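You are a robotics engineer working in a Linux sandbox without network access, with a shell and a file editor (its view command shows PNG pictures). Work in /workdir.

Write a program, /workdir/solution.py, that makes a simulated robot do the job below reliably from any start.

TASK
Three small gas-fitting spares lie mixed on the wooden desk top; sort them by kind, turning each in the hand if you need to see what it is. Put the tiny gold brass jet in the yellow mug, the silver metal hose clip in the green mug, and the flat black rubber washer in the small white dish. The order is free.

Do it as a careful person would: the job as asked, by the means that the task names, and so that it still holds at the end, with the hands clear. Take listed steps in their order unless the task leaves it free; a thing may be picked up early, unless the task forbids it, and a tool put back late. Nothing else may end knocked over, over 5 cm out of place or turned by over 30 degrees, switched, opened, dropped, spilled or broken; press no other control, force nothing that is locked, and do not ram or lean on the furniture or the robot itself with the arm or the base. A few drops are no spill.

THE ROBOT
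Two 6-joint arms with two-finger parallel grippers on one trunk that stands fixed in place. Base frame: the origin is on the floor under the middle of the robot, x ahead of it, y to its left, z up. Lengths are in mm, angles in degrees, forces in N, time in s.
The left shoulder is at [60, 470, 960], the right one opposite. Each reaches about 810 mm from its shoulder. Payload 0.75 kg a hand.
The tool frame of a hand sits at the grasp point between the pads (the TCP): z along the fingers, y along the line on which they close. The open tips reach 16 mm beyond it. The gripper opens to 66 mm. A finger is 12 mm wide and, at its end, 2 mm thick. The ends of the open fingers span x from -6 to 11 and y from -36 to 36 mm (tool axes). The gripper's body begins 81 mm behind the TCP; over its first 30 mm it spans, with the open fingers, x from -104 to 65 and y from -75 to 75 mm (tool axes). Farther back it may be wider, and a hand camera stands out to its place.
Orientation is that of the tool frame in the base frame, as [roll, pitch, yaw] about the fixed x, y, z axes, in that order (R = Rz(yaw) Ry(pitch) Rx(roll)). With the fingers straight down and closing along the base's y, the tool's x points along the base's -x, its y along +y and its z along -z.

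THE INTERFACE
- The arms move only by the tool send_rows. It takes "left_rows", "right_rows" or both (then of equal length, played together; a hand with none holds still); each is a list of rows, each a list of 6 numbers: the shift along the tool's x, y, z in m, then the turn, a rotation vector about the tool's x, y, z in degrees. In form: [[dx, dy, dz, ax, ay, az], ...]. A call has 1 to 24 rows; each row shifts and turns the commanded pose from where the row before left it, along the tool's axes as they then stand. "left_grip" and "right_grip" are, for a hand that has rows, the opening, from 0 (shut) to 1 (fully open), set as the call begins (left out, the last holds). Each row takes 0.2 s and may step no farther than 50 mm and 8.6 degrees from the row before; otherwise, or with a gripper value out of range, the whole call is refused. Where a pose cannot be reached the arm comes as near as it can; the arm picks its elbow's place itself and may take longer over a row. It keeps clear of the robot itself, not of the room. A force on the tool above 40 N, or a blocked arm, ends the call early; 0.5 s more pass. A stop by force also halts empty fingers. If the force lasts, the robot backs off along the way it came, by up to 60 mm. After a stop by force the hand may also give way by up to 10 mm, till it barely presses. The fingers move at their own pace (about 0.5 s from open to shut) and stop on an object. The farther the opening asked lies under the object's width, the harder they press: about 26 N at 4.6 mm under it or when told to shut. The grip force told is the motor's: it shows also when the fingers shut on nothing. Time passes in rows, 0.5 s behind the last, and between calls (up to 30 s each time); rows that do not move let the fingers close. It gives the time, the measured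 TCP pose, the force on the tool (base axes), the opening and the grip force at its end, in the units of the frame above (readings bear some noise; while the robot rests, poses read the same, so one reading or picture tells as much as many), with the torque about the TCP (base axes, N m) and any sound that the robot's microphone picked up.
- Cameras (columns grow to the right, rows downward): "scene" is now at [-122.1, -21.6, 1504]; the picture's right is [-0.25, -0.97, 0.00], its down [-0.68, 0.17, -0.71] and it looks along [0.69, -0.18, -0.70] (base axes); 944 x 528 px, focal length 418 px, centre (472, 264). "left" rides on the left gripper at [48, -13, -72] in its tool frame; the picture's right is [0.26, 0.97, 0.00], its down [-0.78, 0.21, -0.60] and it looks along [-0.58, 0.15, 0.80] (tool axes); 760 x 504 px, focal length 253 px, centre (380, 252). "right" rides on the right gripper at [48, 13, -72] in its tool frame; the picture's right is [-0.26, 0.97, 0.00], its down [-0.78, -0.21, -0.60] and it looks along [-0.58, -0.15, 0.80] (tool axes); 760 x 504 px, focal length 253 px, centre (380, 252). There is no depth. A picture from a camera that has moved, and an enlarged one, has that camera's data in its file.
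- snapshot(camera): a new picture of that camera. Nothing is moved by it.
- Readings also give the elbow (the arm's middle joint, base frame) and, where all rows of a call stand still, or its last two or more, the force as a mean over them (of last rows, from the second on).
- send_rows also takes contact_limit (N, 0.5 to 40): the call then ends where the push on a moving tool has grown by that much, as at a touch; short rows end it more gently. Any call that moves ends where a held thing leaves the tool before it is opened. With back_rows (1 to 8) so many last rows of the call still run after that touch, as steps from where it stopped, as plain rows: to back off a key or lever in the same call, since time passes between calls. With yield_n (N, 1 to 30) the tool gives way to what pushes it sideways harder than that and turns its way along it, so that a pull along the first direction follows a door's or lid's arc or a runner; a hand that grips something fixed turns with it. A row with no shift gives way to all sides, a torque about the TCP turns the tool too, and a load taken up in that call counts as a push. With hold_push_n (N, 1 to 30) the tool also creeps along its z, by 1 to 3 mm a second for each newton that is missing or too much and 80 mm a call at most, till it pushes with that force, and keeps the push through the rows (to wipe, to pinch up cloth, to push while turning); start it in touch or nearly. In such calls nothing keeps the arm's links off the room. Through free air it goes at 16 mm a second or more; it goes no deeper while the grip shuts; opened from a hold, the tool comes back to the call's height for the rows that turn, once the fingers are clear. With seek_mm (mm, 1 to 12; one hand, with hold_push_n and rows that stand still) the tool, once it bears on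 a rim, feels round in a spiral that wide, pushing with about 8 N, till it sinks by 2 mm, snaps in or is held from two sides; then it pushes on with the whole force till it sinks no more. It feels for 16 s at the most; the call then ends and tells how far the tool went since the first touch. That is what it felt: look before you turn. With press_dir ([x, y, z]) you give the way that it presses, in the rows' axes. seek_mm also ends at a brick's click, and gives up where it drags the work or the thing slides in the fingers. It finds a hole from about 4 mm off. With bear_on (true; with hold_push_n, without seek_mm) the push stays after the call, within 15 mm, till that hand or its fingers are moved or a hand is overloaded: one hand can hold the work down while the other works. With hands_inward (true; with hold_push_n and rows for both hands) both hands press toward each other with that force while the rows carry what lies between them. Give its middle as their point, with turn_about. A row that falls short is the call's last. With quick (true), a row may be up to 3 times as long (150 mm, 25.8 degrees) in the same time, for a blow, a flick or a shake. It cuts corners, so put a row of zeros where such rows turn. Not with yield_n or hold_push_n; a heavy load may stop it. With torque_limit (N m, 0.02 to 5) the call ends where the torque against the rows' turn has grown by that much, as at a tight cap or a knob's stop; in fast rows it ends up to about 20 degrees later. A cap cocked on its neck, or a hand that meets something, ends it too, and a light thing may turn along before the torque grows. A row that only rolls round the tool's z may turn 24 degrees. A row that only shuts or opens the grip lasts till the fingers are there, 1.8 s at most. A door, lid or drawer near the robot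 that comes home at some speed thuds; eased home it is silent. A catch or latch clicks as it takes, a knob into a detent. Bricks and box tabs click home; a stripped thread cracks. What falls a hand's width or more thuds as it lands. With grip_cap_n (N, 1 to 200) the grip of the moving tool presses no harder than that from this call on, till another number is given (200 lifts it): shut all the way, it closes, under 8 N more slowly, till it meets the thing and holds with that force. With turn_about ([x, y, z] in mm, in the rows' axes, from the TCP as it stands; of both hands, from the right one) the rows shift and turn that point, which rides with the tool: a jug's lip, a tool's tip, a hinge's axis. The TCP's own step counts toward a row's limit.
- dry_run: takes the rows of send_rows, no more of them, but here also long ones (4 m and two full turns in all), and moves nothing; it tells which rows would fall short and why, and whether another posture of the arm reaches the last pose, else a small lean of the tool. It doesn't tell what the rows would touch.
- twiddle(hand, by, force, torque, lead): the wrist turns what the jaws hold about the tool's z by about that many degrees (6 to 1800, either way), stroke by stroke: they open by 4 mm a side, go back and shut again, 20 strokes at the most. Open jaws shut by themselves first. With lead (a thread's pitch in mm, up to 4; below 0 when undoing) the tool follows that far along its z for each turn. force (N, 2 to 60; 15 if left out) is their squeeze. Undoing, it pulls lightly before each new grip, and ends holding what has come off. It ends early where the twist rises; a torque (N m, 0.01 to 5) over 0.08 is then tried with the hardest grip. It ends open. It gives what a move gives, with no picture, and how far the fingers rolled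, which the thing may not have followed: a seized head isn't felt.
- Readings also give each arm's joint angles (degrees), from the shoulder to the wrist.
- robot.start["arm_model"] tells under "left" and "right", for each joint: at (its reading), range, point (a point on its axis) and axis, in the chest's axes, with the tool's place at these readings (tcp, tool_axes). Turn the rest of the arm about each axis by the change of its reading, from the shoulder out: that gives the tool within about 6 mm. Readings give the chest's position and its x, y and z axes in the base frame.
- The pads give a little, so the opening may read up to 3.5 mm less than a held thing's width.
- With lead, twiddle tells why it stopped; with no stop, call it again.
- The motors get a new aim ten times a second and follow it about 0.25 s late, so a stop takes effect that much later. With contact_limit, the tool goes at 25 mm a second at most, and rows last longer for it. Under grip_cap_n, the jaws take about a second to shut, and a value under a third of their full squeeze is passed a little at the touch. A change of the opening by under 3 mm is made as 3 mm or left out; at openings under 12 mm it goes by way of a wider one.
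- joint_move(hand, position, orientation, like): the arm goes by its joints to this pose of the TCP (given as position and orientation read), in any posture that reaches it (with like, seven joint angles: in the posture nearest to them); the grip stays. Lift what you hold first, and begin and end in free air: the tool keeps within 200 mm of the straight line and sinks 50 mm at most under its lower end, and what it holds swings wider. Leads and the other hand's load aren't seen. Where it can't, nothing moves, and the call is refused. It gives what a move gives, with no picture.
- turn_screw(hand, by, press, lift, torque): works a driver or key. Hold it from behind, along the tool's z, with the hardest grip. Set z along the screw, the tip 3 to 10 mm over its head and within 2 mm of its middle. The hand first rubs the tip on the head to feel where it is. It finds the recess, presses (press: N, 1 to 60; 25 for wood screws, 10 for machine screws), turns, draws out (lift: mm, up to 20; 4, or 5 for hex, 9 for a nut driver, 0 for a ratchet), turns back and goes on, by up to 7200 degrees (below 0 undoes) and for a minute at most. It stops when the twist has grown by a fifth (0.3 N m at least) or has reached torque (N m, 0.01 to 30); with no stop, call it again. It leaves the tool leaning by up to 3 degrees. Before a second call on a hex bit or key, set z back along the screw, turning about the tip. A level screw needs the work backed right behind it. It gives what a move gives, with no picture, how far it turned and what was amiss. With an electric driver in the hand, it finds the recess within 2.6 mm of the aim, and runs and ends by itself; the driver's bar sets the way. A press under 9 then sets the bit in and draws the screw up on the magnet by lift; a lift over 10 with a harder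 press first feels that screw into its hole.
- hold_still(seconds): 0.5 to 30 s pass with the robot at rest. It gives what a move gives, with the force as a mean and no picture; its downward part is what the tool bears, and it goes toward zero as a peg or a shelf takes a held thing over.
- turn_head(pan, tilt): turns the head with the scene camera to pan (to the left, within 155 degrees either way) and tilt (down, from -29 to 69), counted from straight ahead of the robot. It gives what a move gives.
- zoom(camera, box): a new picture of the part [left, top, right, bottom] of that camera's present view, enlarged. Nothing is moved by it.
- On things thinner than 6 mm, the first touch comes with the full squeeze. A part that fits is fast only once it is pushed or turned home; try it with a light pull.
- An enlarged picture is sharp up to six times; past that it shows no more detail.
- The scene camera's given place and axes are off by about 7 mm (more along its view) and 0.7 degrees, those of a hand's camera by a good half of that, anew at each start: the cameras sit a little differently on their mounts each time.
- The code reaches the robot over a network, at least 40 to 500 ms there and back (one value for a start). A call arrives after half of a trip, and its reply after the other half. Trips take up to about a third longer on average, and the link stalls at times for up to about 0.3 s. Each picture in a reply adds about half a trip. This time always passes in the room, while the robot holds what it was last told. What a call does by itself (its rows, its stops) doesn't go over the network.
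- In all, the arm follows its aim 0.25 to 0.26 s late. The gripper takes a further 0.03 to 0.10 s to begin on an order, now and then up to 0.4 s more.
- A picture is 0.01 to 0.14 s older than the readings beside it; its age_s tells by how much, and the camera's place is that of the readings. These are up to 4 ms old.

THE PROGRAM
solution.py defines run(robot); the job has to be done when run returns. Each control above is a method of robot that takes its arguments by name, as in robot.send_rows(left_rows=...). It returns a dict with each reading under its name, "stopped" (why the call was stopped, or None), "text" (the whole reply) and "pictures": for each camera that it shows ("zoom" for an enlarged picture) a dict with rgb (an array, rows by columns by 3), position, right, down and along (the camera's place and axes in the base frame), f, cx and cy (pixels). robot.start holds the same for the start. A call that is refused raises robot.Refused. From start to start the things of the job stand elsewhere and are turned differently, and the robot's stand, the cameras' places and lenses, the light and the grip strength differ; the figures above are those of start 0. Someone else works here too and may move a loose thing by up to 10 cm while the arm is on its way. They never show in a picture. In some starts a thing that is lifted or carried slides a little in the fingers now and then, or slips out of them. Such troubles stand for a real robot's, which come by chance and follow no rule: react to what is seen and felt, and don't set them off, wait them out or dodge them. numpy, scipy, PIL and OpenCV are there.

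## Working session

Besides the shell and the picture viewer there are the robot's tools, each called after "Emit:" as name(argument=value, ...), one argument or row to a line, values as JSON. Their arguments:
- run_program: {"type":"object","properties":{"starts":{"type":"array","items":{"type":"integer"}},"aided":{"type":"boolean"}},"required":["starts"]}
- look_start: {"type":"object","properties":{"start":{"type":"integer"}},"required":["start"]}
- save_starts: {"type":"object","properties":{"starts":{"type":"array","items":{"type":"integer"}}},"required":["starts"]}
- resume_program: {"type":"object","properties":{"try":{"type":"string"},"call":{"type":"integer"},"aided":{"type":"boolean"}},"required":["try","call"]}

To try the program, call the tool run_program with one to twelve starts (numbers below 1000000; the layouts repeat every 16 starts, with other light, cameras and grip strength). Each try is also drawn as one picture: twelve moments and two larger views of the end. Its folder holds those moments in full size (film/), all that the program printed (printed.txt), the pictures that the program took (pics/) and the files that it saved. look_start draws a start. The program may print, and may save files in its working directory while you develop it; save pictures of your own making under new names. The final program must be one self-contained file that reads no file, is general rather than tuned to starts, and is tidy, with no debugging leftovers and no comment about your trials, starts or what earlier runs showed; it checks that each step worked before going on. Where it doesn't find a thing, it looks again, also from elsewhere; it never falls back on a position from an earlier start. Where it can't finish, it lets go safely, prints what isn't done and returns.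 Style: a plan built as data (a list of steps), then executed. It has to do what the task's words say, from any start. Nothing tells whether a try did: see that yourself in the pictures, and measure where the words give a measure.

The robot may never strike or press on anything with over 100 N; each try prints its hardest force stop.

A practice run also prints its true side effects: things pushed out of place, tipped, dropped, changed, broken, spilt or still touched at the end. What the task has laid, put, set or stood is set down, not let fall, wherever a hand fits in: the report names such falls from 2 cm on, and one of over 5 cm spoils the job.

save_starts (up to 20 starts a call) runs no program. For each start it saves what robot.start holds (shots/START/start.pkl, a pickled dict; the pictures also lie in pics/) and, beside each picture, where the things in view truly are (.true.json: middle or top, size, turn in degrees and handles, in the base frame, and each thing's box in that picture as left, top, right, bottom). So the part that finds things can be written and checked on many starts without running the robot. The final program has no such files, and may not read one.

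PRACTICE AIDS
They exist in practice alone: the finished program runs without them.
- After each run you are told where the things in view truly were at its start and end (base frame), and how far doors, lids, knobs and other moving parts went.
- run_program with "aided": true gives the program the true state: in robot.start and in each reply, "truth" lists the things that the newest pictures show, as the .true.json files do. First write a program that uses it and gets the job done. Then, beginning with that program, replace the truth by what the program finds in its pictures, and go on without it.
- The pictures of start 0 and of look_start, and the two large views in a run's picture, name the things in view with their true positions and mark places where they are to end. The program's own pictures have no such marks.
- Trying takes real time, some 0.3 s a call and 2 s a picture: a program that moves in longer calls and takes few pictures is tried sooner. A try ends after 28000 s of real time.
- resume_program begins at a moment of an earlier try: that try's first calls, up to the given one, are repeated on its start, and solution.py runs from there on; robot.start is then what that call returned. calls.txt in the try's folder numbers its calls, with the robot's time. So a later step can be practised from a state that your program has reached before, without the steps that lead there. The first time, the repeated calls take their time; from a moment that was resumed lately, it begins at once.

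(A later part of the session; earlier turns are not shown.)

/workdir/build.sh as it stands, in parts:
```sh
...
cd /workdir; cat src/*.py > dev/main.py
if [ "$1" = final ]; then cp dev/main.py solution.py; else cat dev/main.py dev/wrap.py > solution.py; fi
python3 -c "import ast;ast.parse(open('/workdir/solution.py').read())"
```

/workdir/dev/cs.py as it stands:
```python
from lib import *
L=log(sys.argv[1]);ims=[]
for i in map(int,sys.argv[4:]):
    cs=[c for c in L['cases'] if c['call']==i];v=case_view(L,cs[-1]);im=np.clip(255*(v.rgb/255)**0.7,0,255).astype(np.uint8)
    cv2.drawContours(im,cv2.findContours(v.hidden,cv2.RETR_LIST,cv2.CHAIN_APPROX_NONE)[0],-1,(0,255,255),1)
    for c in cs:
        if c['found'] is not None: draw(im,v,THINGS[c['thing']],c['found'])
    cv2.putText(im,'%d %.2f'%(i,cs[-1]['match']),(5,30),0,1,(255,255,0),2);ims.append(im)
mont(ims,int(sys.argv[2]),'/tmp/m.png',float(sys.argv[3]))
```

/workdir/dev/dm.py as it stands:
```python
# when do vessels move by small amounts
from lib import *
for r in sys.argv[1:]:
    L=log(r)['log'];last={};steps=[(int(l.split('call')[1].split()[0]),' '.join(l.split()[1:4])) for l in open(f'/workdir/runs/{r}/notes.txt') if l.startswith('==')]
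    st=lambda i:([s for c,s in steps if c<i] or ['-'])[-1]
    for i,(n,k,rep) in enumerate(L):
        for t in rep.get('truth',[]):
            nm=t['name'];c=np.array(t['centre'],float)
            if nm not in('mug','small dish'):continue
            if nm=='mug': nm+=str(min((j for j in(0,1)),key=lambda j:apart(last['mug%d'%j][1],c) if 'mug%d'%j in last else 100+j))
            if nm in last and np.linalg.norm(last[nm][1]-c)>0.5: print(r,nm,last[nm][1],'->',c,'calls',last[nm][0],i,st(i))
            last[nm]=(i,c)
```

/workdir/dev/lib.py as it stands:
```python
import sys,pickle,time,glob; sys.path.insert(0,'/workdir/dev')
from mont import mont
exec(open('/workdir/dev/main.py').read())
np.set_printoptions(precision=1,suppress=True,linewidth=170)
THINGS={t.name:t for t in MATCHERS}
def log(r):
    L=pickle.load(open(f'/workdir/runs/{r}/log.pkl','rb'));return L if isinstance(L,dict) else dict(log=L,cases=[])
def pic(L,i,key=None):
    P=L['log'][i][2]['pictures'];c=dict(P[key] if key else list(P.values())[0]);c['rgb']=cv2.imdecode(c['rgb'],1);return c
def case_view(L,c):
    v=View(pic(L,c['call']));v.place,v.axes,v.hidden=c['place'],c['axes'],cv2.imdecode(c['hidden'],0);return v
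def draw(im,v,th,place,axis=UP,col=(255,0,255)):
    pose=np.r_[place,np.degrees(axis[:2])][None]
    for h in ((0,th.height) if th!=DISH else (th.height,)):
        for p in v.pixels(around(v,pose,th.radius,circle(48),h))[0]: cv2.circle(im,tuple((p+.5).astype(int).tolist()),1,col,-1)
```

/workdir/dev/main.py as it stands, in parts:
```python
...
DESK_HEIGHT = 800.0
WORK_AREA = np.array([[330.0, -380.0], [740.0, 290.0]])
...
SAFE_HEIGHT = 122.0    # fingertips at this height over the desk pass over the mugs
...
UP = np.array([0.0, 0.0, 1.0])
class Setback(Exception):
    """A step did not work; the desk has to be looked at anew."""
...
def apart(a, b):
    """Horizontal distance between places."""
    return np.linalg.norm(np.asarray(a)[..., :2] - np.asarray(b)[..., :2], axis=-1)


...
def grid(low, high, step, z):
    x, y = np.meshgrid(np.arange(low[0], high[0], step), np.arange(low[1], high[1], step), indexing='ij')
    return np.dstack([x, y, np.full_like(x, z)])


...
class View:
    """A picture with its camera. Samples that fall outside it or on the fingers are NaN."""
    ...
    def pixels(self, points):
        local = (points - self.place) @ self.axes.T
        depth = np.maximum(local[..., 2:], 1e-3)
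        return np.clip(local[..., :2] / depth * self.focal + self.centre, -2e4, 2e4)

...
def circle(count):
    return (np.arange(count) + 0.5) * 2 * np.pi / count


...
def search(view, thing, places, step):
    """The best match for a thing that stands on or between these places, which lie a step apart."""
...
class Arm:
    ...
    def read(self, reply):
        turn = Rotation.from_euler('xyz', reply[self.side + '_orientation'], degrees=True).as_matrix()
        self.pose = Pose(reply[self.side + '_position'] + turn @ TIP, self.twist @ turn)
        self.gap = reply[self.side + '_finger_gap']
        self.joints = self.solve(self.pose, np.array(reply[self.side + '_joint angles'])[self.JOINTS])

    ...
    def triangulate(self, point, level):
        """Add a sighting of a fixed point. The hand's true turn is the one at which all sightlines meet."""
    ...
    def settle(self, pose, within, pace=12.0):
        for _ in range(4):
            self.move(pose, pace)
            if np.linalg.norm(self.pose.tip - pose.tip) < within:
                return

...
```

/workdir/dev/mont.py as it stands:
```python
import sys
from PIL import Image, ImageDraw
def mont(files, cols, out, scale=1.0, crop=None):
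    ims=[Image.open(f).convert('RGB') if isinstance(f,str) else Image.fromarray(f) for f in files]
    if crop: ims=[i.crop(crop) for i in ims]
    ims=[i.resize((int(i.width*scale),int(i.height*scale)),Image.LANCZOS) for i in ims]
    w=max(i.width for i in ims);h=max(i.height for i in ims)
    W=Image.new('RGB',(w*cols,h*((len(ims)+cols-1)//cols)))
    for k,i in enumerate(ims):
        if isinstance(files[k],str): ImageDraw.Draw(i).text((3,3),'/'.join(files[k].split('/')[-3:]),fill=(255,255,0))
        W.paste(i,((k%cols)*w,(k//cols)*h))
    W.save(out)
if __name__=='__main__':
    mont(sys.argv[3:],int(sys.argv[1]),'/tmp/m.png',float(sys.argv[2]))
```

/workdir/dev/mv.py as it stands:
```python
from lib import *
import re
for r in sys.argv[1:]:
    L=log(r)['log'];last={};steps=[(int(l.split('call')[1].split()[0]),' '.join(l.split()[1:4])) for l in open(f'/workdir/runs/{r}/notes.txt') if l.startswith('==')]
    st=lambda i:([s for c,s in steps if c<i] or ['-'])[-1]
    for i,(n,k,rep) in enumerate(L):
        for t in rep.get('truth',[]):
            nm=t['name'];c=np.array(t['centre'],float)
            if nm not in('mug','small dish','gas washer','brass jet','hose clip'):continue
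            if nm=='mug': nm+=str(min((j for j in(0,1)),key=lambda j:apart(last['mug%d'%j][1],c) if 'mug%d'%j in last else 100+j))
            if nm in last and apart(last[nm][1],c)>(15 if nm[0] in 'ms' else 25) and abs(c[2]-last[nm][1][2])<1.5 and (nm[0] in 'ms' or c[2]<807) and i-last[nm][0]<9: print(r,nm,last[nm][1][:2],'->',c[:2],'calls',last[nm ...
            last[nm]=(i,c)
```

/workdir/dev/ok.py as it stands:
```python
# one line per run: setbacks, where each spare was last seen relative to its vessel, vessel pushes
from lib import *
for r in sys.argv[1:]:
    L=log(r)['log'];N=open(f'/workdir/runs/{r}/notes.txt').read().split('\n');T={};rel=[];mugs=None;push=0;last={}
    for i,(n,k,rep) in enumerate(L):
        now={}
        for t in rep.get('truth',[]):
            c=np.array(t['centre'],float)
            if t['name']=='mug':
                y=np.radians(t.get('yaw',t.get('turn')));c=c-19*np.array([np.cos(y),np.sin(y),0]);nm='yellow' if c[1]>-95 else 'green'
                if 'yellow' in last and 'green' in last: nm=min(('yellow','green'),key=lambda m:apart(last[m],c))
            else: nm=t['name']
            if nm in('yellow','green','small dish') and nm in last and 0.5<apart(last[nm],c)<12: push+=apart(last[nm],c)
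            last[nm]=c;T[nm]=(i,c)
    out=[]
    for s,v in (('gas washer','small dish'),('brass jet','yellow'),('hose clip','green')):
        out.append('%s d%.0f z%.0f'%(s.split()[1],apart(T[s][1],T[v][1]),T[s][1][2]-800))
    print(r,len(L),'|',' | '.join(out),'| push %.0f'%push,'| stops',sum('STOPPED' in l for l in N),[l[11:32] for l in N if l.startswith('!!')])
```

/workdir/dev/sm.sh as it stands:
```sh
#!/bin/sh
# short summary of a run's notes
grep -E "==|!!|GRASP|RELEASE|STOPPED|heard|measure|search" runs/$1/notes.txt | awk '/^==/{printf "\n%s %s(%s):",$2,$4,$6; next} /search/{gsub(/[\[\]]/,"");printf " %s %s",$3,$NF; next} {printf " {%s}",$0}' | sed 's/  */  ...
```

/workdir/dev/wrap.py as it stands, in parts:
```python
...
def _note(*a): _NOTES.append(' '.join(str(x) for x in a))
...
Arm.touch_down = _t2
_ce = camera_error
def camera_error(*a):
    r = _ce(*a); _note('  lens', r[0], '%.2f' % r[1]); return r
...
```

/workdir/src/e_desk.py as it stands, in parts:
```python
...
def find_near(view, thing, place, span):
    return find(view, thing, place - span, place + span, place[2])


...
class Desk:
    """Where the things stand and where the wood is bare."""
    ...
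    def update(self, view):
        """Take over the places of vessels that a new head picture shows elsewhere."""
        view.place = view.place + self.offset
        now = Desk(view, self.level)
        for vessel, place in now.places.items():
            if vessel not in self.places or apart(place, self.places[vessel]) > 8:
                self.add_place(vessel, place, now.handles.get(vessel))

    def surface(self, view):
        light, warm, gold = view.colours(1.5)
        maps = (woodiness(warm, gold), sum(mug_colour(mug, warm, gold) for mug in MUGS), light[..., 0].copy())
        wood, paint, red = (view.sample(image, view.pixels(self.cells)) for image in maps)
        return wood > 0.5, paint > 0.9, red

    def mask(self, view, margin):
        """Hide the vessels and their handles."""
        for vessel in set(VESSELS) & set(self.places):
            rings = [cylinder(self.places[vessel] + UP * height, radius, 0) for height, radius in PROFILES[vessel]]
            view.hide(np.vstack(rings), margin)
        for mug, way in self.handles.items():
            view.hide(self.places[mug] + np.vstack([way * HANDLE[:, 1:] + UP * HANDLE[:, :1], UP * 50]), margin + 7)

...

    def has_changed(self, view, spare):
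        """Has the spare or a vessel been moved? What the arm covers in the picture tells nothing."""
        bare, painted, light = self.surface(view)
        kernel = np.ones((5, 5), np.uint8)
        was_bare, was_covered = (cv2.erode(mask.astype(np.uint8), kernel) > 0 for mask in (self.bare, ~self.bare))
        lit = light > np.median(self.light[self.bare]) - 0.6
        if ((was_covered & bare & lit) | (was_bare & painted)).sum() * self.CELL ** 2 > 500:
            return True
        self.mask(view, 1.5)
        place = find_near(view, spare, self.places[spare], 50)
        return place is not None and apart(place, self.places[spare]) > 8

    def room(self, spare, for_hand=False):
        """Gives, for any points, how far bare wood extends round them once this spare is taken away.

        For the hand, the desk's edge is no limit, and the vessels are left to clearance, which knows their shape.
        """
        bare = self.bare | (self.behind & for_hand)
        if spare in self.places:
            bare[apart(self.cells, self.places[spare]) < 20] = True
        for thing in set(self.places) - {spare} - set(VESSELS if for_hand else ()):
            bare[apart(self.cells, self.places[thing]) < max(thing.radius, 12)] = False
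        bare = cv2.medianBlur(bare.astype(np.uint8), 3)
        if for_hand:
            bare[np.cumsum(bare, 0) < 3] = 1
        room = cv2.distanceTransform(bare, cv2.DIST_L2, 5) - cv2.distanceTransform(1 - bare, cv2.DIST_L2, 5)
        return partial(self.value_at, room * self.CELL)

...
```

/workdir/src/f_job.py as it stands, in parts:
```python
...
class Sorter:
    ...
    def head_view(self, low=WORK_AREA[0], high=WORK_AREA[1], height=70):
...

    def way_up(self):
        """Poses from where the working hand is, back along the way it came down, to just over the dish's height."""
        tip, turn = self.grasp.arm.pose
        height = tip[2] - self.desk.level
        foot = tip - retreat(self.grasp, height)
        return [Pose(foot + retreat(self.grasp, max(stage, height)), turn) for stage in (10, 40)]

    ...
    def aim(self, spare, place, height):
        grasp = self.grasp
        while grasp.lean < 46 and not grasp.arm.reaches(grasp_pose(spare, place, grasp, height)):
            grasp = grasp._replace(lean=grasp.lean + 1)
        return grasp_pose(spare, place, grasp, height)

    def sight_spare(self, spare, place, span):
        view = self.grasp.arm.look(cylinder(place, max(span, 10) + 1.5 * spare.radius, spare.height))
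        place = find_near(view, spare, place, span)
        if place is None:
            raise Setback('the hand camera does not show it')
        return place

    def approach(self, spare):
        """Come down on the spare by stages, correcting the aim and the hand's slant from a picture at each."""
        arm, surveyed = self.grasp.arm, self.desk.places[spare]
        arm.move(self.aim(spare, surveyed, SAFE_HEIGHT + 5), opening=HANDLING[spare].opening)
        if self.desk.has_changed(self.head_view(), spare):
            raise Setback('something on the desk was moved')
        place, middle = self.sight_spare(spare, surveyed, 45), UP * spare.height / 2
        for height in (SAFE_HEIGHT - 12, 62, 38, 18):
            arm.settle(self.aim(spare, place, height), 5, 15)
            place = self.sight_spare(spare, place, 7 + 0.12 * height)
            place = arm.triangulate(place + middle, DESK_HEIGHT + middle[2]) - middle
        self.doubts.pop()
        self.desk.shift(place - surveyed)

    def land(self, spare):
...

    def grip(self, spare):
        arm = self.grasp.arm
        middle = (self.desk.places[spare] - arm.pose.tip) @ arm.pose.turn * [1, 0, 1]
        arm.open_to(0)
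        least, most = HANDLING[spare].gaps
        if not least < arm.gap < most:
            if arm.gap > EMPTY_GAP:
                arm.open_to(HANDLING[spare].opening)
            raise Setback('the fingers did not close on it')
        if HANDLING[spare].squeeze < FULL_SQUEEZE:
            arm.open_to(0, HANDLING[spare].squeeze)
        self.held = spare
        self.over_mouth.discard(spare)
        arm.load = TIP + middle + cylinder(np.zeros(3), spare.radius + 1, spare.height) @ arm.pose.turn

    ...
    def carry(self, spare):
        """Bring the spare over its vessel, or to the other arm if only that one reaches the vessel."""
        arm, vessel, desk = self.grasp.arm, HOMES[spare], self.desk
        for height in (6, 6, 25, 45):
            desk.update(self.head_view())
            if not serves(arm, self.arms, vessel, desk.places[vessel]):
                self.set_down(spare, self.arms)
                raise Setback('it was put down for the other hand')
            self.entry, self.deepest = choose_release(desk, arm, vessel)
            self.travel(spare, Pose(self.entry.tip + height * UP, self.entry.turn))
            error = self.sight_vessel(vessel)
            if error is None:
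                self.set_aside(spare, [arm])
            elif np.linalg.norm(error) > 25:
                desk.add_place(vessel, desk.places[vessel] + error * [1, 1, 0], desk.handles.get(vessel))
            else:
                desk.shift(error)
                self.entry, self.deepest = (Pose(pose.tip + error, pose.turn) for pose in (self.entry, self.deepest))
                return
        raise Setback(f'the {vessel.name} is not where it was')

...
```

```bash
cd /workdir/dev; R=$(ls ../runs | grep -E "^021_start"); python3 ok.py $R; python3 mv.py $R; python3 dm.py $R
```

```text
021_start102 136 | washer d2 z5 | jet d17 z12 | clip d20 z11 | push 0 | stops 0 ['the hand camera does ']
021_start113 116 | washer d1 z5 | jet d22 z14 | clip d8 z11 | push 1 | stops 0 []
021_start114 136 | washer d4 z5 | jet d9 z12 | clip d12 z11 | push 0 | stops 0 []
021_start115 118 | washer d2 z5 | jet d6 z13 | clip d14 z11 | push 0 | stops 0 []
021_start116 132 | washer d2 z5 | jet d17 z12 | clip d14 z11 | push 0 | stops 0 []
021_start119 123 | washer d3 z5 | jet d19 z13 | clip d10 z11 | push 0 | stops 0 []
021_start123 118 | washer d1 z5 | jet d5 z14 | clip d9 z11 | push 1 | stops 0 []
021_start125 127 | washer d4 z5 | jet d21 z13 | clip d21 z11 | push 0 | stops 0 []
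021_start127 140 | washer d7 z5 | jet d22 z13 | clip d12 z11 | push 0 | stops 0 ['the hand camera does ']
021_start134 127 | washer d2 z5 | jet d13 z12 | clip d17 z11 | push 7 | stops 0 []
021_start137 116 | washer d0 z5 | jet d26 z12 | clip d12 z11 | push 0 | stops 0 []
021_start139 126 | washer d3 z5 | jet d12 z13 | clip d9 z11 | push 0 | stops 0 ['the hand camera does ']
021_start114 small dish [471.  59.] -> [529.  62.] calls 12 13 approach rubber washer | approach rubber washer
021_start114 small dish [529.  62.] -> [557.  63.] calls 13 14 approach rubber washer | approach rubber washer
021_start127 gas washer [473. -76.] -> [463. -48.] calls 14 15 approach rubber washer | approach rubber washer
021_start127 gas washer [463. -48.] -> [452. -17.] calls 15 16 approach rubber washer | approach rubber washer
021_start127 gas washer [452. -17.] -> [441.  15.] calls 16 17 approach rubber washer | free_hands brass jet
021_start134 mug0 [569. -33.] -> [499. -22.] calls 51 52 approach brass jet | approach brass jet
021_start134 mug0 [506. -23.] -> [531. -45.] calls 69 70 carry brass jet | carry brass jet
021_start139 hose clip [561. -28.] -> [501.  25.] calls 83 84 approach hose clip | approach hose clip
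021_start113 mug0 [608. -40. 847.] -> [608. -41. 847.] calls 78 79 put brass jet
021_start114 small dish [471.  59. 818.] -> [529.  62. 818.] calls 12 13 approach rubber washer
021_start114 small dish [529.  62. 818.] -> [557.  63. 818.] calls 13 14 approach rubber washer
021_start123 small dish [589.  61. 818.] -> [589.  62. 818.] calls 35 36 put rubber washer
021_start134 mug0 [569. -33. 847.] -> [499. -22. 847.] calls 51 52 approach brass jet
021_start134 mug0 [499. -22. 847.] -> [501. -22. 847.] calls 55 56 approach brass jet
021_start134 mug0 [501. -22. 847.] -> [505. -22. 847.] calls 57 58 approach brass jet
021_start134 mug0 [505. -22. 847.] -> [506. -23. 848.] calls 60 61 land brass jet
021_start134 mug0 [506. -23. 848.] -> [506. -23. 847.] calls 61 62 land brass jet
021_start134 mug0 [506. -23. 847.] -> [531. -45. 847.] calls 69 70 carry brass jet
```

```bash
cd /workdir; sed -n '/== locate brass jet/,/== confirm/p' runs/021_start134/notes.txt | grep -vE "lens|twist" | cut -c1-150 | head -90
```

```text
== locate brass jet call 47 t 76.8
  [pic call 48 zoom]
  search white dish [557.7  87.2 800. ] 0.94
  search yellow mug [585.9 -17.3 800. ] 0.76
  search green mug [ 592.5 -139.1  800. ] 0.80
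  search rubber washer [675.7 174.6 800. ] 0.31
  search brass jet [478.8  48.7 800. ] 0.74
  search hose clip [ 479.8 -154.7  800. ] 0.66
  search rubber washer [ 470.8 -163.7  800. ] 0.00
  GRASP left swivel 30 lean 15 knee 60 clear 16.6 handles [180, 180]
== approach brass jet call 48 t 76.8
  move#49 l to [457.8  54.4 927. ] d [ 199.9 -286.1 -154.6] off [-0.9  1.1 -0.3] rot [ 0.2  0.4 -0.1] gap 30.0 F [-18.2  20.7  -6.5] lag [ 0.23 -0.47 
  [pic call 50 zoom]
  search brass jet [478.7  48.7 800. ] 0.74
  [pic call 51 zoom]
  search brass jet [478.5  21.6 800. ] 0.75
  move#52 l to [460.2  26.6 910. ] d [  3.3 -28.9 -16.7] off [0.1 0.4 0.3] rot [-0.2  0.1  0.1] gap 30.0 F [-16.7  21.2  -3.4] lag [ 0.27 -0.41 -0.72 
  [pic call 53 zoom]
  search brass jet [478.3  22.4 800. ] 0.81
  move#54 l to [474.1  23.5 862. ] d [ 13.8  -3.5 -48.3] off [ 0.8  2.3 -0.6] rot [0.1 0.2 0.3] gap 30.0 F [-18.2  20.   -0.7] lag [ 0.   -0.36 -0.9  
  [pic call 55 zoom]
  search brass jet [480.1  25.6 800. ] 0.82
  move#56 l to [477.8  29.4 838.3] d [  2.8   3.6 -23.1] off [-1.4 -0.4 -0.6] rot [-0.2  0.1 -0. ] gap 30.0 F [ 2.7 -5.1  4.4] lag [-0.08 -0.13 -0.46 
  [pic call 57 zoom]
  search brass jet [483.3  28.  800.3] 0.82
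  move#58 l to [479.1  29.1 819.3] d [  2.8   0.1 -18.4] off [-1.1  0.1 -2. ] rot [ 0.2 -0.  -0.4] gap 30.0 F [-18.9  18.4   0.7] lag [-0.18 -0.2  -1.
  [pic call 59 zoom]
  search brass jet [482.6  28.4 801.3] 0.82
== land brass jet call 59 t 95.5
  move#60 l to [479.2  29.3 811. ] d [ 1.1  0.1 -6.3] off [-1.   2.5 -4.7] rot [0.3 0.5 0.1] gap 30.0 F [ 6.2 -7.5  4.3] lag [-0.02 -0.37 -0.84 -0.13 
  move#61 l to [479.2  29.3 811. ] d [ 1.  -2.5  4.7] off [-0.7 -0.9 -0.2] rot [-0.  -0.1  0.2] gap 30.0 F [ 13.1 -14.4  -6. ] lag [ 0.1  -2.61 -1.11 
  move#62 l to [479.2  29.3 807.5] d [ 0.7  0.9 -3.3] off [-0.4  0.3  0.8] rot [ 0.1 -0.1  0.1] gap 30.0 F [-7.3  6.5  3.2] lag [-0.12 -0.18 -0.9   0.
  move#63 l to [479.2  29.3 804. ] d [ 0.4 -0.3 -4.3] off [ 0.2 -0.   0.5] rot [ 0.1  0.  -0.1] gap 29.7 F [-1.4  0.4  4.4] lag [-0.06 -0.43 -0.64 -0.
  move#64 l to [479.2  29.3 800.5] d [-0.2  0.  -4. ] off [ 0.5 -0.3  3.1] rot [-0.  -0.2 -0.1] gap 30.2 F [ 6.  -9.2 10.2] lag [-0.06 -0.13 -0.55  0.
  move#65 l to [479.2  29.3 797. ] d [-0.5  0.3 -6.6] off [ 0.5 -0.4  6.6] rot [-0.  -0.2  0. ] gap 30.5 F [-6.3  5.3 10.6] lag [-0.08  0.11 -0.33 -0.
  move#66 l to [479.2  29.3 800.5] d [-0.5  0.4 -3. ] off [ 0.5 -0.2  3.1] rot [-0.  -0.2  0. ] gap 30.0 F [-8.1  7.   6.7] lag [-0.06 -0.12 -0.57  0.
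  TOUCH 803.6
  [pic call 67 zoom]
  search brass jet [481.   28.6 803.6] 0.81
== grip brass jet call 67 t 107.8
== carry brass jet call 68 t 109.8
  [pic call 69 zoom]
  search white dish [ 492.8 -318.7  803.6] 0.37
  search yellow mug [524.3 -28.9 803.6] 0.28
  search green mug [ 594.6 -159.3  803.6] 0.80
  RELEASE lean 52 entry [-17.2  16.6 109. ] deep [-0.6  0.6 91. ]
  PATH 480,30,13 480,30,51 483,28,51 485,25,51 487,22,51 489,19,51 491,16,51 494,13,51 506,8,51 519,2,75 532,-3,105 545,-9,111 558,-15,117 570,-20,118
  move#70 l to [570.8 -20.9 918.6] d [ 89.9 -51.8 115. ] off [ 0.4 -0.8  2.8] rot [ 0.3 -0.3 -0.3] gap 10.8 F [ 3.4 -5.2  6.4] lag [-0.1  -0.33 -0.24 
  [pic call 71 snapshot]
  search yellow mug [577.6 -58.4 803.6] 0.43
  measure yellow mug [575.  -55.1 805.3] [-1.5 -0.6] 0.41
  PATH 571,-21,121 571,-21,121 549,-15,117 527,-9,105 505,-3,93 483,2,51 462,7,51 440,13,51 440,13,51 440,13,51 440,13,51 440,13,51 440,13,51 440,13,5
  move#72 l to [440.2  13.9 817.6] d [-131.    35.5 -103.8] off [ 2.1 -0.9  3. ] rot [-0.3 -0.4 -0.1] gap 10.8 F [ 4.  -4.4  5.8] lag [ 0.2  -0.17 -0.
  [pic call 73 zoom]
  search white dish [ 493.1 -319.1  803.6] 0.37
  search yellow mug [549.8 -53.7 803.6] 0.58
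  search green mug [ 594.7 -159.2  803.6] 0.80
  RELEASE lean 47 entry [-14.4  15.3 109. ] deep [ 1.8 -1.9 87. ]
  PATH 442,12,20 442,12,51 447,10,51 453,7,51 459,4,51 464,1,51 470,-1,51 476,-4,93 486,-9,99 495,-15,105 505,-21,111 515,-26,111 525,-32,117 535,-38,
  move#74 l to [535.5 -38.4 918.6] d [ 93.2 -51.3  98. ] off [-1.6  0.3 -1.9] rot [ 0.8  0.3 -0.2] gap 10.8 F [-17.6  16.6   0.4] lag [-0.18 -0.5  -0.
  [pic call 75 snapshot]
  search yellow mug [555.6 -50.3 803.6] 0.30
  measure yellow mug [554.6 -45.5 809.6] [-1.8 -0.6] 0.66
== put brass jet call 75 t 128.8
  move#76 l to [537.3 -31.1 918.5] d [3.4 6.9 1.7] off [ 0.3 -1.6  0.2] rot [ 0.3 -0.1 -0.2] gap 10.8 F [ 20.3 -20.6  -1.9] lag [-0.17 -2.99  0.11  0.
  move#77 l to [549.9 -44.6 901.3] d [ 12.3 -11.8 -17.5] off [ 0.8  0.6 -0.9] rot [-0.  -0.1 -0.2] gap 10.8 F [-19.7  19.2  -0.9] lag [ 0.   -0.4  -1.
  move#78 l to [553.4 -48.4 896.5] d [ 2.7 -4.3 -3.9] off [1.  1.  0.4] rot [-0.1 -0.1 -0.1] gap 10.8 F [-19.6  21.3  -0.7] lag [ 0.3  -0.28 -1.41 -0.
  move#80 l to [537.3 -31.1 918.5] d [-17.1  15.9  22. ] off [-0.8 -0.2 -0.5] rot [ 0.2 -0.2 -0.3] gap 19.7 F [ 20.9 -20.   -0.9] lag [ 0.15 -2.84 -0.
== confirm brass jet call 80 t 138.7
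```

```bash
cd /workdir/dev; python3 cs.py 021_start134 3 0.62 48 50 51 53 55 57 67 69 71 73 75
```

```text
(no output)
```

View /tmp/m.png

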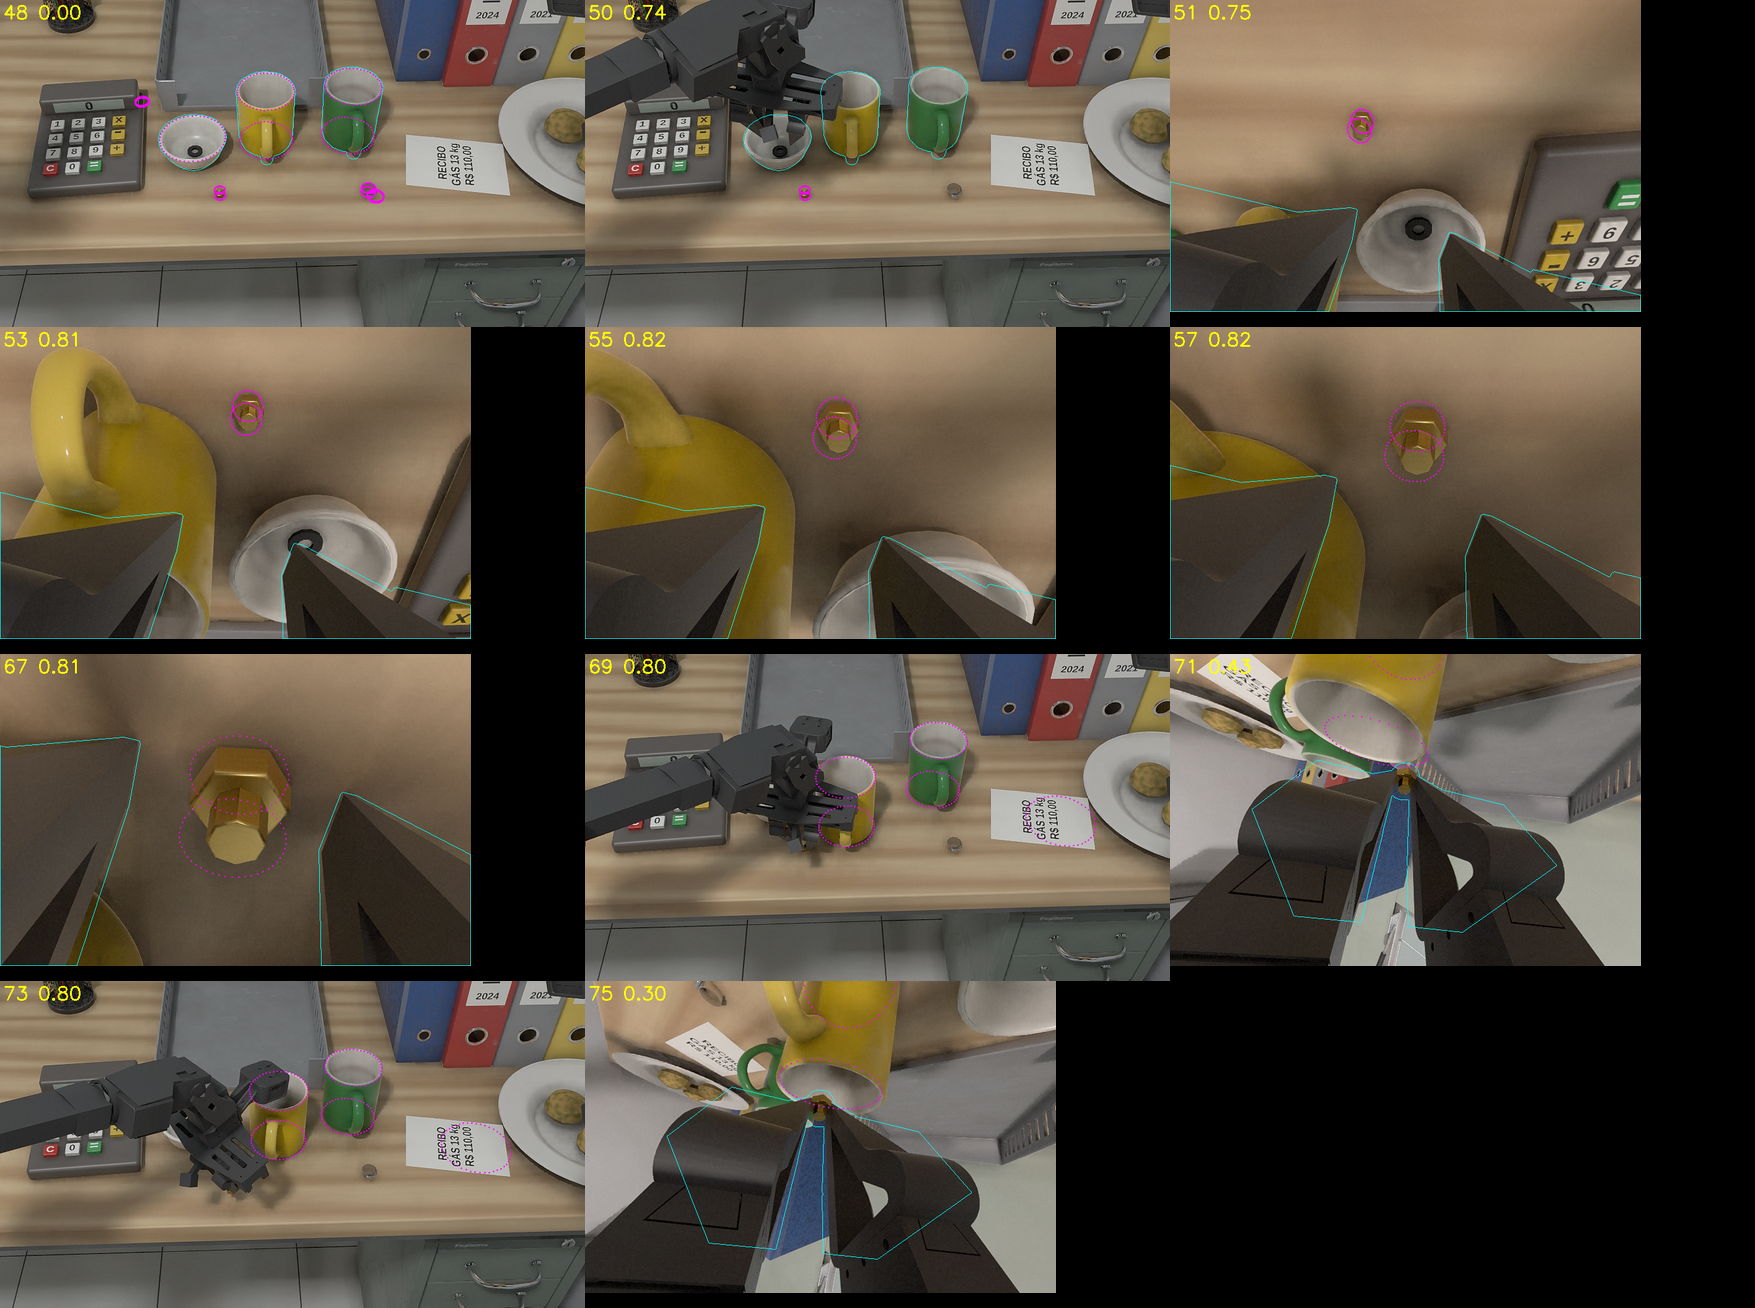

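```bash
cd /workdir/dev; python3 mv.py $(ls ../runs | grep -E "^(01[0-9]|020)_start") 2>/dev/null | awk '{print $2,$3,$(NF-6),$(NF-5),$(NF-4),$(NF-3),$(NF-2)}' | sed 's/\[.*\] *//' | sort | uniq -c | sort -rn | head -30
cat > hc.py <<'EOF'
from lib import *
import re
from multiprocessing import Pool
def area(d,view):
    bare, painted, light = d.surface(view)
    kernel = np.ones((5, 5), np.uint8)
    was_bare, was_covered = (cv2.erode(mask.astype(np.uint8), kernel) > 0 for mask in (d.bare, ~d.bare))
    lit = light > np.median(d.light[d.bare]) - 0.6
    return (was_covered & bare & lit).sum()*9,(was_bare & painted).sum()*9
def vess(L,i):
    out=[]
    for t in L['log'][i][2].get('truth',[]):
        if t['name'] in('mug','small dish'): out.append(t['centre'][:2])
    return np.array(out)
def job(r):
    L=log(r);out=[];notes=open(f'/workdir/runs/{r}/notes.txt').read().split('\n== ');d=None
    for part in notes:
        m=re.search(r'pic call (\d+) zoom',part)
        if not m: continue
        i=int(m.group(1))
        if L['log'][i][1]['camera']!='scene':continue
        if part.startswith('locate'):
            d=Desk.__new__(Desk);d.cells=grid(*WORK_AREA,3.,800.);d.bare,d.painted,d.light=d.surface(View(pic(L,i)));i0=i
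        elif part.startswith(('carry','approach')) and d is not None:
            a,b=vess(L,i0),vess(L,i);mv=max([apart(a,p).min() for p in b]+[0]) if len(a) else 0
            out.append((sum(area(d,View(pic(L,i)))),area(d,View(pic(L,i))),r,part[:5],i,round(mv)))
    return out
if __name__=='__main__':
    o=sorted(sum(Pool(2).map(job,sys.argv[1:]),[]),reverse=True)
    print(len(o));print(*[x for x in o if x[-1]>3],sep='\n');print();print(*[x for x in o if x[-1]<=3][:8],sep='\n')
EOF
python3 hc.py $(ls ../runs | grep -E "^(01[4-9]|02[01])_start")
```

```text
      5 small dish approach rubber washer | approach
      2 gas washer approach rubber washer | approach
      1 small dish carry rubber washer | carry
      1 mug1 [ locate brass jet | approach
      1 hose clip approach hose clip | approach
      1 gas washer 57.] calls 205 206 -
      1 gas washer 111.] calls 206 207 -
      1 gas washer -48.] calls 14 15 -
      1 gas washer -1.] calls 81 82 -
241
(np.int64(4914), (np.int64(4914), np.int64(0)), '021_start114', 'carry', 45, 86)
(np.int64(2376), (np.int64(135), np.int64(2241)), '021_start134', 'carry', 69, 64)
(np.int64(711), (np.int64(711), np.int64(0)), '019_start30', 'carry', 52, 51)
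(np.int64(324), (np.int64(306), np.int64(18)), '017_start13', 'carry', 28, 10)
(np.int64(126), (np.int64(126), np.int64(0)), '015_start8', 'carry', 45, 30)
(np.int64(99), (np.int64(99), np.int64(0)), '019_start25', 'carry', 61, 30)

(np.int64(405), (np.int64(405), np.int64(0)), '019_start25', 'appro', 210, 0)
(np.int64(234), (np.int64(234), np.int64(0)), '018_start22', 'carry', 94, 0)
(np.int64(126), (np.int64(126), np.int64(0)), '020_start102', 'carry', 98, 0)
(np.int64(117), (np.int64(117), np.int64(0)), '021_start119', 'carry', 111, 0)
(np.int64(108), (np.int64(108), np.int64(0)), '021_start113', 'carry', 104, 0)
(np.int64(108), (np.int64(108), np.int64(0)), '020_start102', 'appro', 157, 0)
(np.int64(90), (np.int64(90), np.int64(0)), '020_start102', 'appro', 277, 0)
(np.int64(81), (np.int64(81), np.int64(0)), '020_start112', 'appro', 9, 0)
```

```bash
cd /workdir/dev; cat > hc2.py <<'EOF'
from lib import *
import re
ims=[]
for a in sys.argv[1:]:
    r,i=a.split(':');i=int(i);L=log(r);notes=open(f'/workdir/runs/{r}/notes.txt').read().split('\n== ')
    i0=max(int(re.search(r'pic call (\d+) zoom',p).group(1)) for p in notes if p.startswith('locate') and int(re.search(r'pic call (\d+) zoom',p).group(1))<i)
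    d=Desk.__new__(Desk);d.cells=grid(*WORK_AREA,3.,800.);d.bare,d.painted,d.light=d.surface(View(pic(L,i0)))
    v=View(pic(L,i));bare, painted, light = d.surface(v)
    was_bare, was_covered = (cv2.erode(mask.astype(np.uint8), np.ones((5, 5), np.uint8)) > 0 for mask in (d.bare, ~d.bare))
    lit = light > np.median(d.light[d.bare]) - 0.6
    im=pic(L,i)['rgb'].copy()
    for p in v.pixels(d.cells[(was_covered & bare & lit)|(was_bare&painted)]): cv2.circle(im,tuple(p.astype(int).tolist()),2,(255,0,255),-1)
    ims+=[pic(L,i0)['rgb'],im]
mont(ims,2,'/tmp/m.png',0.75)
EOF
python3 hc2.py 019_start25:210 018_start22:94
```

```text
(no output)
```

View /tmp/m.png

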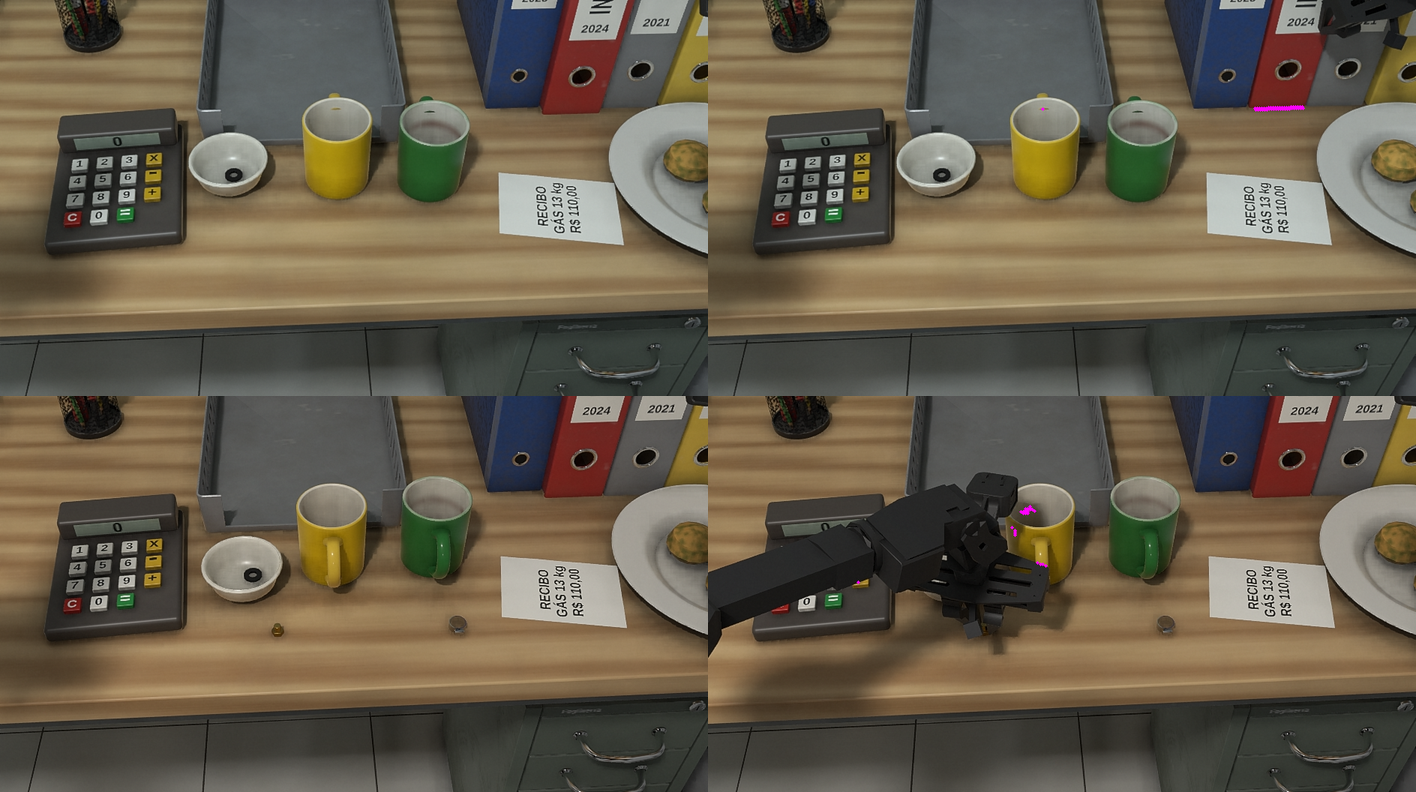

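```bash
cd /workdir; python3 - <<'EOF'
p='src/e_desk.py';s=open(p).read()
old=s[s.index("    def has_changed("):s.index("    def room(")]
s=s.replace(old,'''    def changed_area(self, view):
        """How much wood has been laid bare or covered by a mug. What the arm covers in the picture tells nothing."""
        bare, painted, light = self.surface(view)
        kernel = np.ones((5, 5), np.uint8)
        was_bare, was_covered = (cv2.erode(mask.astype(np.uint8), kernel) > 0 for mask in (self.bare, ~self.bare))
        lit = light > np.median(self.light[self.bare]) - 0.6
        return ((was_covered & bare & lit) | (was_bare & painted)).sum() * self.CELL ** 2

    def shows_elsewhere(self, view, spare):
        self.mask(view, 1.5)
        place = find_near(view, spare, self.places[spare], 50)
        return place is not None and apart(place, self.places[spare]) > 8

''')
s=s.replace('''        view.place = view.place + self.offset
        now = Desk(view, self.level)
''','''        now = Desk(view, self.level)
''')
open(p,'w').write(s)
p='src/f_job.py';s=open(p).read()
s=s.replace('''    def way_up(self):''','''    def desk_view(self):
        """A new head picture, lined up with the map."""
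        view = self.head_view()
        view.place = view.place + self.desk.offset
        return view

    def watch_desk(self, spare=None):
        """Someone else may move things while the hand is on its way. Each new try at a place forgives more."""
        view, tries = self.desk_view(), sum(apart(spot, self.tries[-1][0]) < 8 for spot, _ in self.tries)
        if self.desk.changed_area(view) > 500 * tries or (spare and self.desk.shows_elsewhere(view, spare)):
            raise Setback('something on the desk was moved')

    def way_up(self):''')
s=s.replace('''        if self.desk.has_changed(self.head_view(), spare):
            raise Setback('something on the desk was moved')
        place, middle = self.sight_spare(spare, surveyed, 45), UP * spare.height / 2
        for height in (SAFE_HEIGHT - 12, 62, 38, 18):
            arm.settle(self.aim(spare, place, height), 5, 15)
            place = self.sight_spare(spare, place, 7 + 0.12 * height)
            place = arm.triangulate(place + middle, DESK_HEIGHT + middle[2]) - middle
''','''        place, middle = self.sight_spare(spare, surveyed, 45), UP * spare.height / 2
        self.watch_desk(spare)
        for height in (SAFE_HEIGHT - 12, 62, 38, 18):
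            arm.settle(self.aim(spare, place, height), 5, 15)
            place = self.sight_spare(spare, place, 7 + 0.12 * height)
            place = arm.triangulate(place + middle, DESK_HEIGHT + middle[2]) - middle
            self.watch_desk()
''')
s=s.replace('''    def grip(self, spare):
        arm = self.grasp.arm
''','''    def grip(self, spare):
        self.watch_desk()
        arm = self.grasp.arm
''')
s=s.replace("desk.update(self.head_view())","desk.update(self.desk_view())")
open(p,'w').write(s)
p='dev/wrap.py';s=open(p).read()
s=s.replace("_ce = camera_error\n","_ca = Desk.changed_area\ndef _c3(s, view):\n    r = _ca(s, view); _note('  CHANGE %d' % r); return r\nDesk.changed_area = _c3\n_ce = camera_error\n")
open(p,'w').write(s)
EOF
./build.sh; awk 'length>120' dev/main.py; cat dev/mkresume.py | head -40
```

```text
# append a shim so that solution.py can start from a resumed moment
import sys,pickle
L=pickle.load(open(f'/workdir/runs/{sys.argv[1]}/log.pkl','rb'))['log'][0][2]
open('/workdir/solution.py','a').write('''
_run0 = _run
def _run(robot):
    start = dict(robot.start, arm_model=%r, pictures={})
    for cam in ('scene', 'left', 'right'):
        r = robot.snapshot(camera=cam); start['pictures'].update(r['pictures']); start.update({k: v for k, v in r.items() if k != 'pictures'})
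    robot.start = start
    _run0(robot)
''' % (L['arm_model'],))
```

```bash
cd /workdir/dev; cat > fc.py <<'EOF'
from lib import *
NAME={'hose clip':'hose clip','brass jet':'brass jet','rubber washer':'gas washer'}
T,F={},{}
for r in sys.argv[1:]:
    L=log(r)
    for c in L['cases']:
        n,k,rep=L['log'][c['call']]
        if c['thing'] in NAME and k.get('camera')=='scene' and c['found'] is not None and c['high'][0]-c['low'][0]>150:
            t=[t for t in rep.get('truth',[]) if t['name']==NAME[c['thing']]]
            d=apart(c['found'],t[0]['centre']) if t else 999
            (T if d<30 else F).setdefault(c['thing'],[]).append((round(c['match'],2),r[:3]+r[9:],c['call'],*c['found'][:2].round().astype(int).tolist()))
for k in NAME:
    print(k,'\n false',*sorted(F[k])[::-1][:8],'\n true',*sorted(T[k])[:6])
EOF
python3 fc.py $(ls ../runs | grep -E "^(02[01])_start")
```

```text
hose clip 
 false (0.51, '020102', 214, 654, -99) (0.5, '020102', 507, 654, -100) (0.5, '020102', 506, 654, -99) (0.5, '020102', 383, 654, -99) (0.49, '020102', 574, 654, -99) (0.49, '020102', 154, 654, -100) (0.48, '021102', 97, 654, -99) (0.48, '021102', 96, 655, -100) 
 true (0.53, '021139', 74, 559, -25) (0.54, '021139', 42, 559, -25) (0.55, '021123', 73, 563, -22) (0.55, '021139', 7, 559, -25) (0.57, '021123', 7, 563, -22) (0.57, '021123', 40, 563, -22)
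brass jet 
 false (0.28, '021116', 131, 575, 184) (0.28, '021116', 96, 579, 183) (0.2, '020102', 325, 573, -73) (0.19, '020102', 275, 573, -73) (0.16, '021134', 126, 527, -64) (0.16, '021134', 84, 527, -64) (0.16, '021127', 96, 543, -126) (0.16, '021102', 135, 562, -64) 
 true (0.07, '020104', 80, 553, -66) (0.08, '020109', 75, 574, -71) (0.11, '020108', 74, 564, -64) (0.16, '020103', 84, 581, -73) (0.16, '020111', 75, 534, -127) (0.16, '020111', 107, 537, -130)
rubber washer 
 false (0.83, '021114', 56, 724, -371) (0.53, '020106', 43, 572, 138) (0.52, '020106', 83, 566, 138) (0.51, '020106', 115, 570, 138) (0.46, '021114', 135, 738, -381) (0.46, '021114', 124, 738, -381) (0.45, '021114', 89, 738, -381) (0.44, '021114', 125, 738, -381) 
 true (0.12, '020107', 116, 591, 41) (0.13, '020107', 83, 591, 41) (0.93, '020108', 7, 416, 43) (0.94, '020104', 7, 457, 62) (0.94, '020112', 7, 401, 4) (0.94, '021113', 7, 467, 103)
```

```bash
cd /workdir; dev/sm.sh 021_start114 | cut -c1-260; cd dev; python3 cs.py 021_start114 1 0.9 56; cp /tmp/m.png /tmp/a.png; python3 cs.py 020_start102 1 0.9 214; cp /tmp/m.png /tmp/b.png; python3 cs.py 021_start139 1 0.9 74; python3 -c "
import cv2,numpy as np
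a=[cv2.imread('/tmp/%s.png'%k) for k in 'abm'];cv2.imwrite('/tmp/m.png',np.vstack([np.hstack(a[:2]),np.hstack([a[2],0*a[2]])]))"
```

```text
free_hands washer(0):
locate washer(4): dish 0.96 mug 0.86 mug 0.86 washer 0.96 jet 0.72 clip 0.70 washer 0.00 { GRASP left swivel 0 lean 9 knee 60 clear 25.5 handles [0, -5]}
approach washer(7): washer 0.96 washer 0.94 washer 0.94 washer 0.94 washer 0.94 washer 0.93
land washer(18): washer 0.91 washer 0.92 washer 0.91
grip washer(42):
carry washer(44): dish 0.73 mug 0.86 mug 0.86 { RELEASE lean 24 entry [ 2.3 -1.9 43.5] deep [ 2.3 -1.9 7.5]} dish 0.96 { measure white dish [558.2 65. 798.4] [-0.3 0.6] 0.95}
put washer(47):
confirm washer(52): washer 0.94
free_hands jet(53):
locate jet(55): dish 0.96 mug 0.87 mug 0.86 washer 0.83 jet 0.71 clip 0.70 washer 0.00 { GRASP right swivel 0 lean 9 knee 60 clear 41.4 handles [0, -5]}
approach jet(56): jet 0.71 jet 0.72 jet 0.70 jet 0.72 jet 0.77 jet 0.79
land jet(67): jet 0.82
grip jet(75):
carry jet(76): dish 0.96 mug 0.71 mug 0.01 { RELEASE lean 37 entry [-12.9 -10.4 109. ] deep [ 4.7 3.8 79. ]} mug 0.83 { measure yellow mug [590.5 -41.9 800.9] [0.5 0.6] 0.81}
put jet(79):
confirm jet(85):
free_hands clip(86):
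locate clip(88): dish 0.96 mug 0.86 mug 0.86 washer 0.45 jet 0.03 clip 0.69 washer 0.00 { GRASP right swivel 0 lean 9 knee 60 clear 37.2 handles [0, -5]}
approach clip(89): clip 0.70 washer 0.00 clip 0.85 washer 0.29 clip 0.81 washer 0.31 clip 0.83 washer 0.25 clip 0.82 washer 0.16 clip 0.87 washer 0.55
land clip(100): clip 0.92 washer 0.02
grip clip(111):
carry clip(112): dish 0.96 mug 0.86 mug 0.78 { RELEASE lean 20 entry [ -6.9 -4.2 109. ] deep [ 4.9 3. 71. ]} mug 0.79 { measure green mug [ 579.6 -150.9 799.6] [-0.1 0.2] 0.79}
put clip(115):
confirm clip(120):
inspect -(121): dish 0.96 mug 0.86 mug 0.86 washer 0.46 jet 0.03 clip 0.31
free_hands washer(124):
locate washer(124): dish 0.96 mug 0.86 mug 0.86 washer 0.44 jet 0.03 clip 0.30 washer 0.10 washer 0.18 washer 0.34 washer 0.39 washer 0.40 washer 0.36 dish 0.97 washer 0.95
inspect -(133): dish 0.96 mug 0.86 mug 0.86 washer 0.46 jet 0.04 clip 0.33
```

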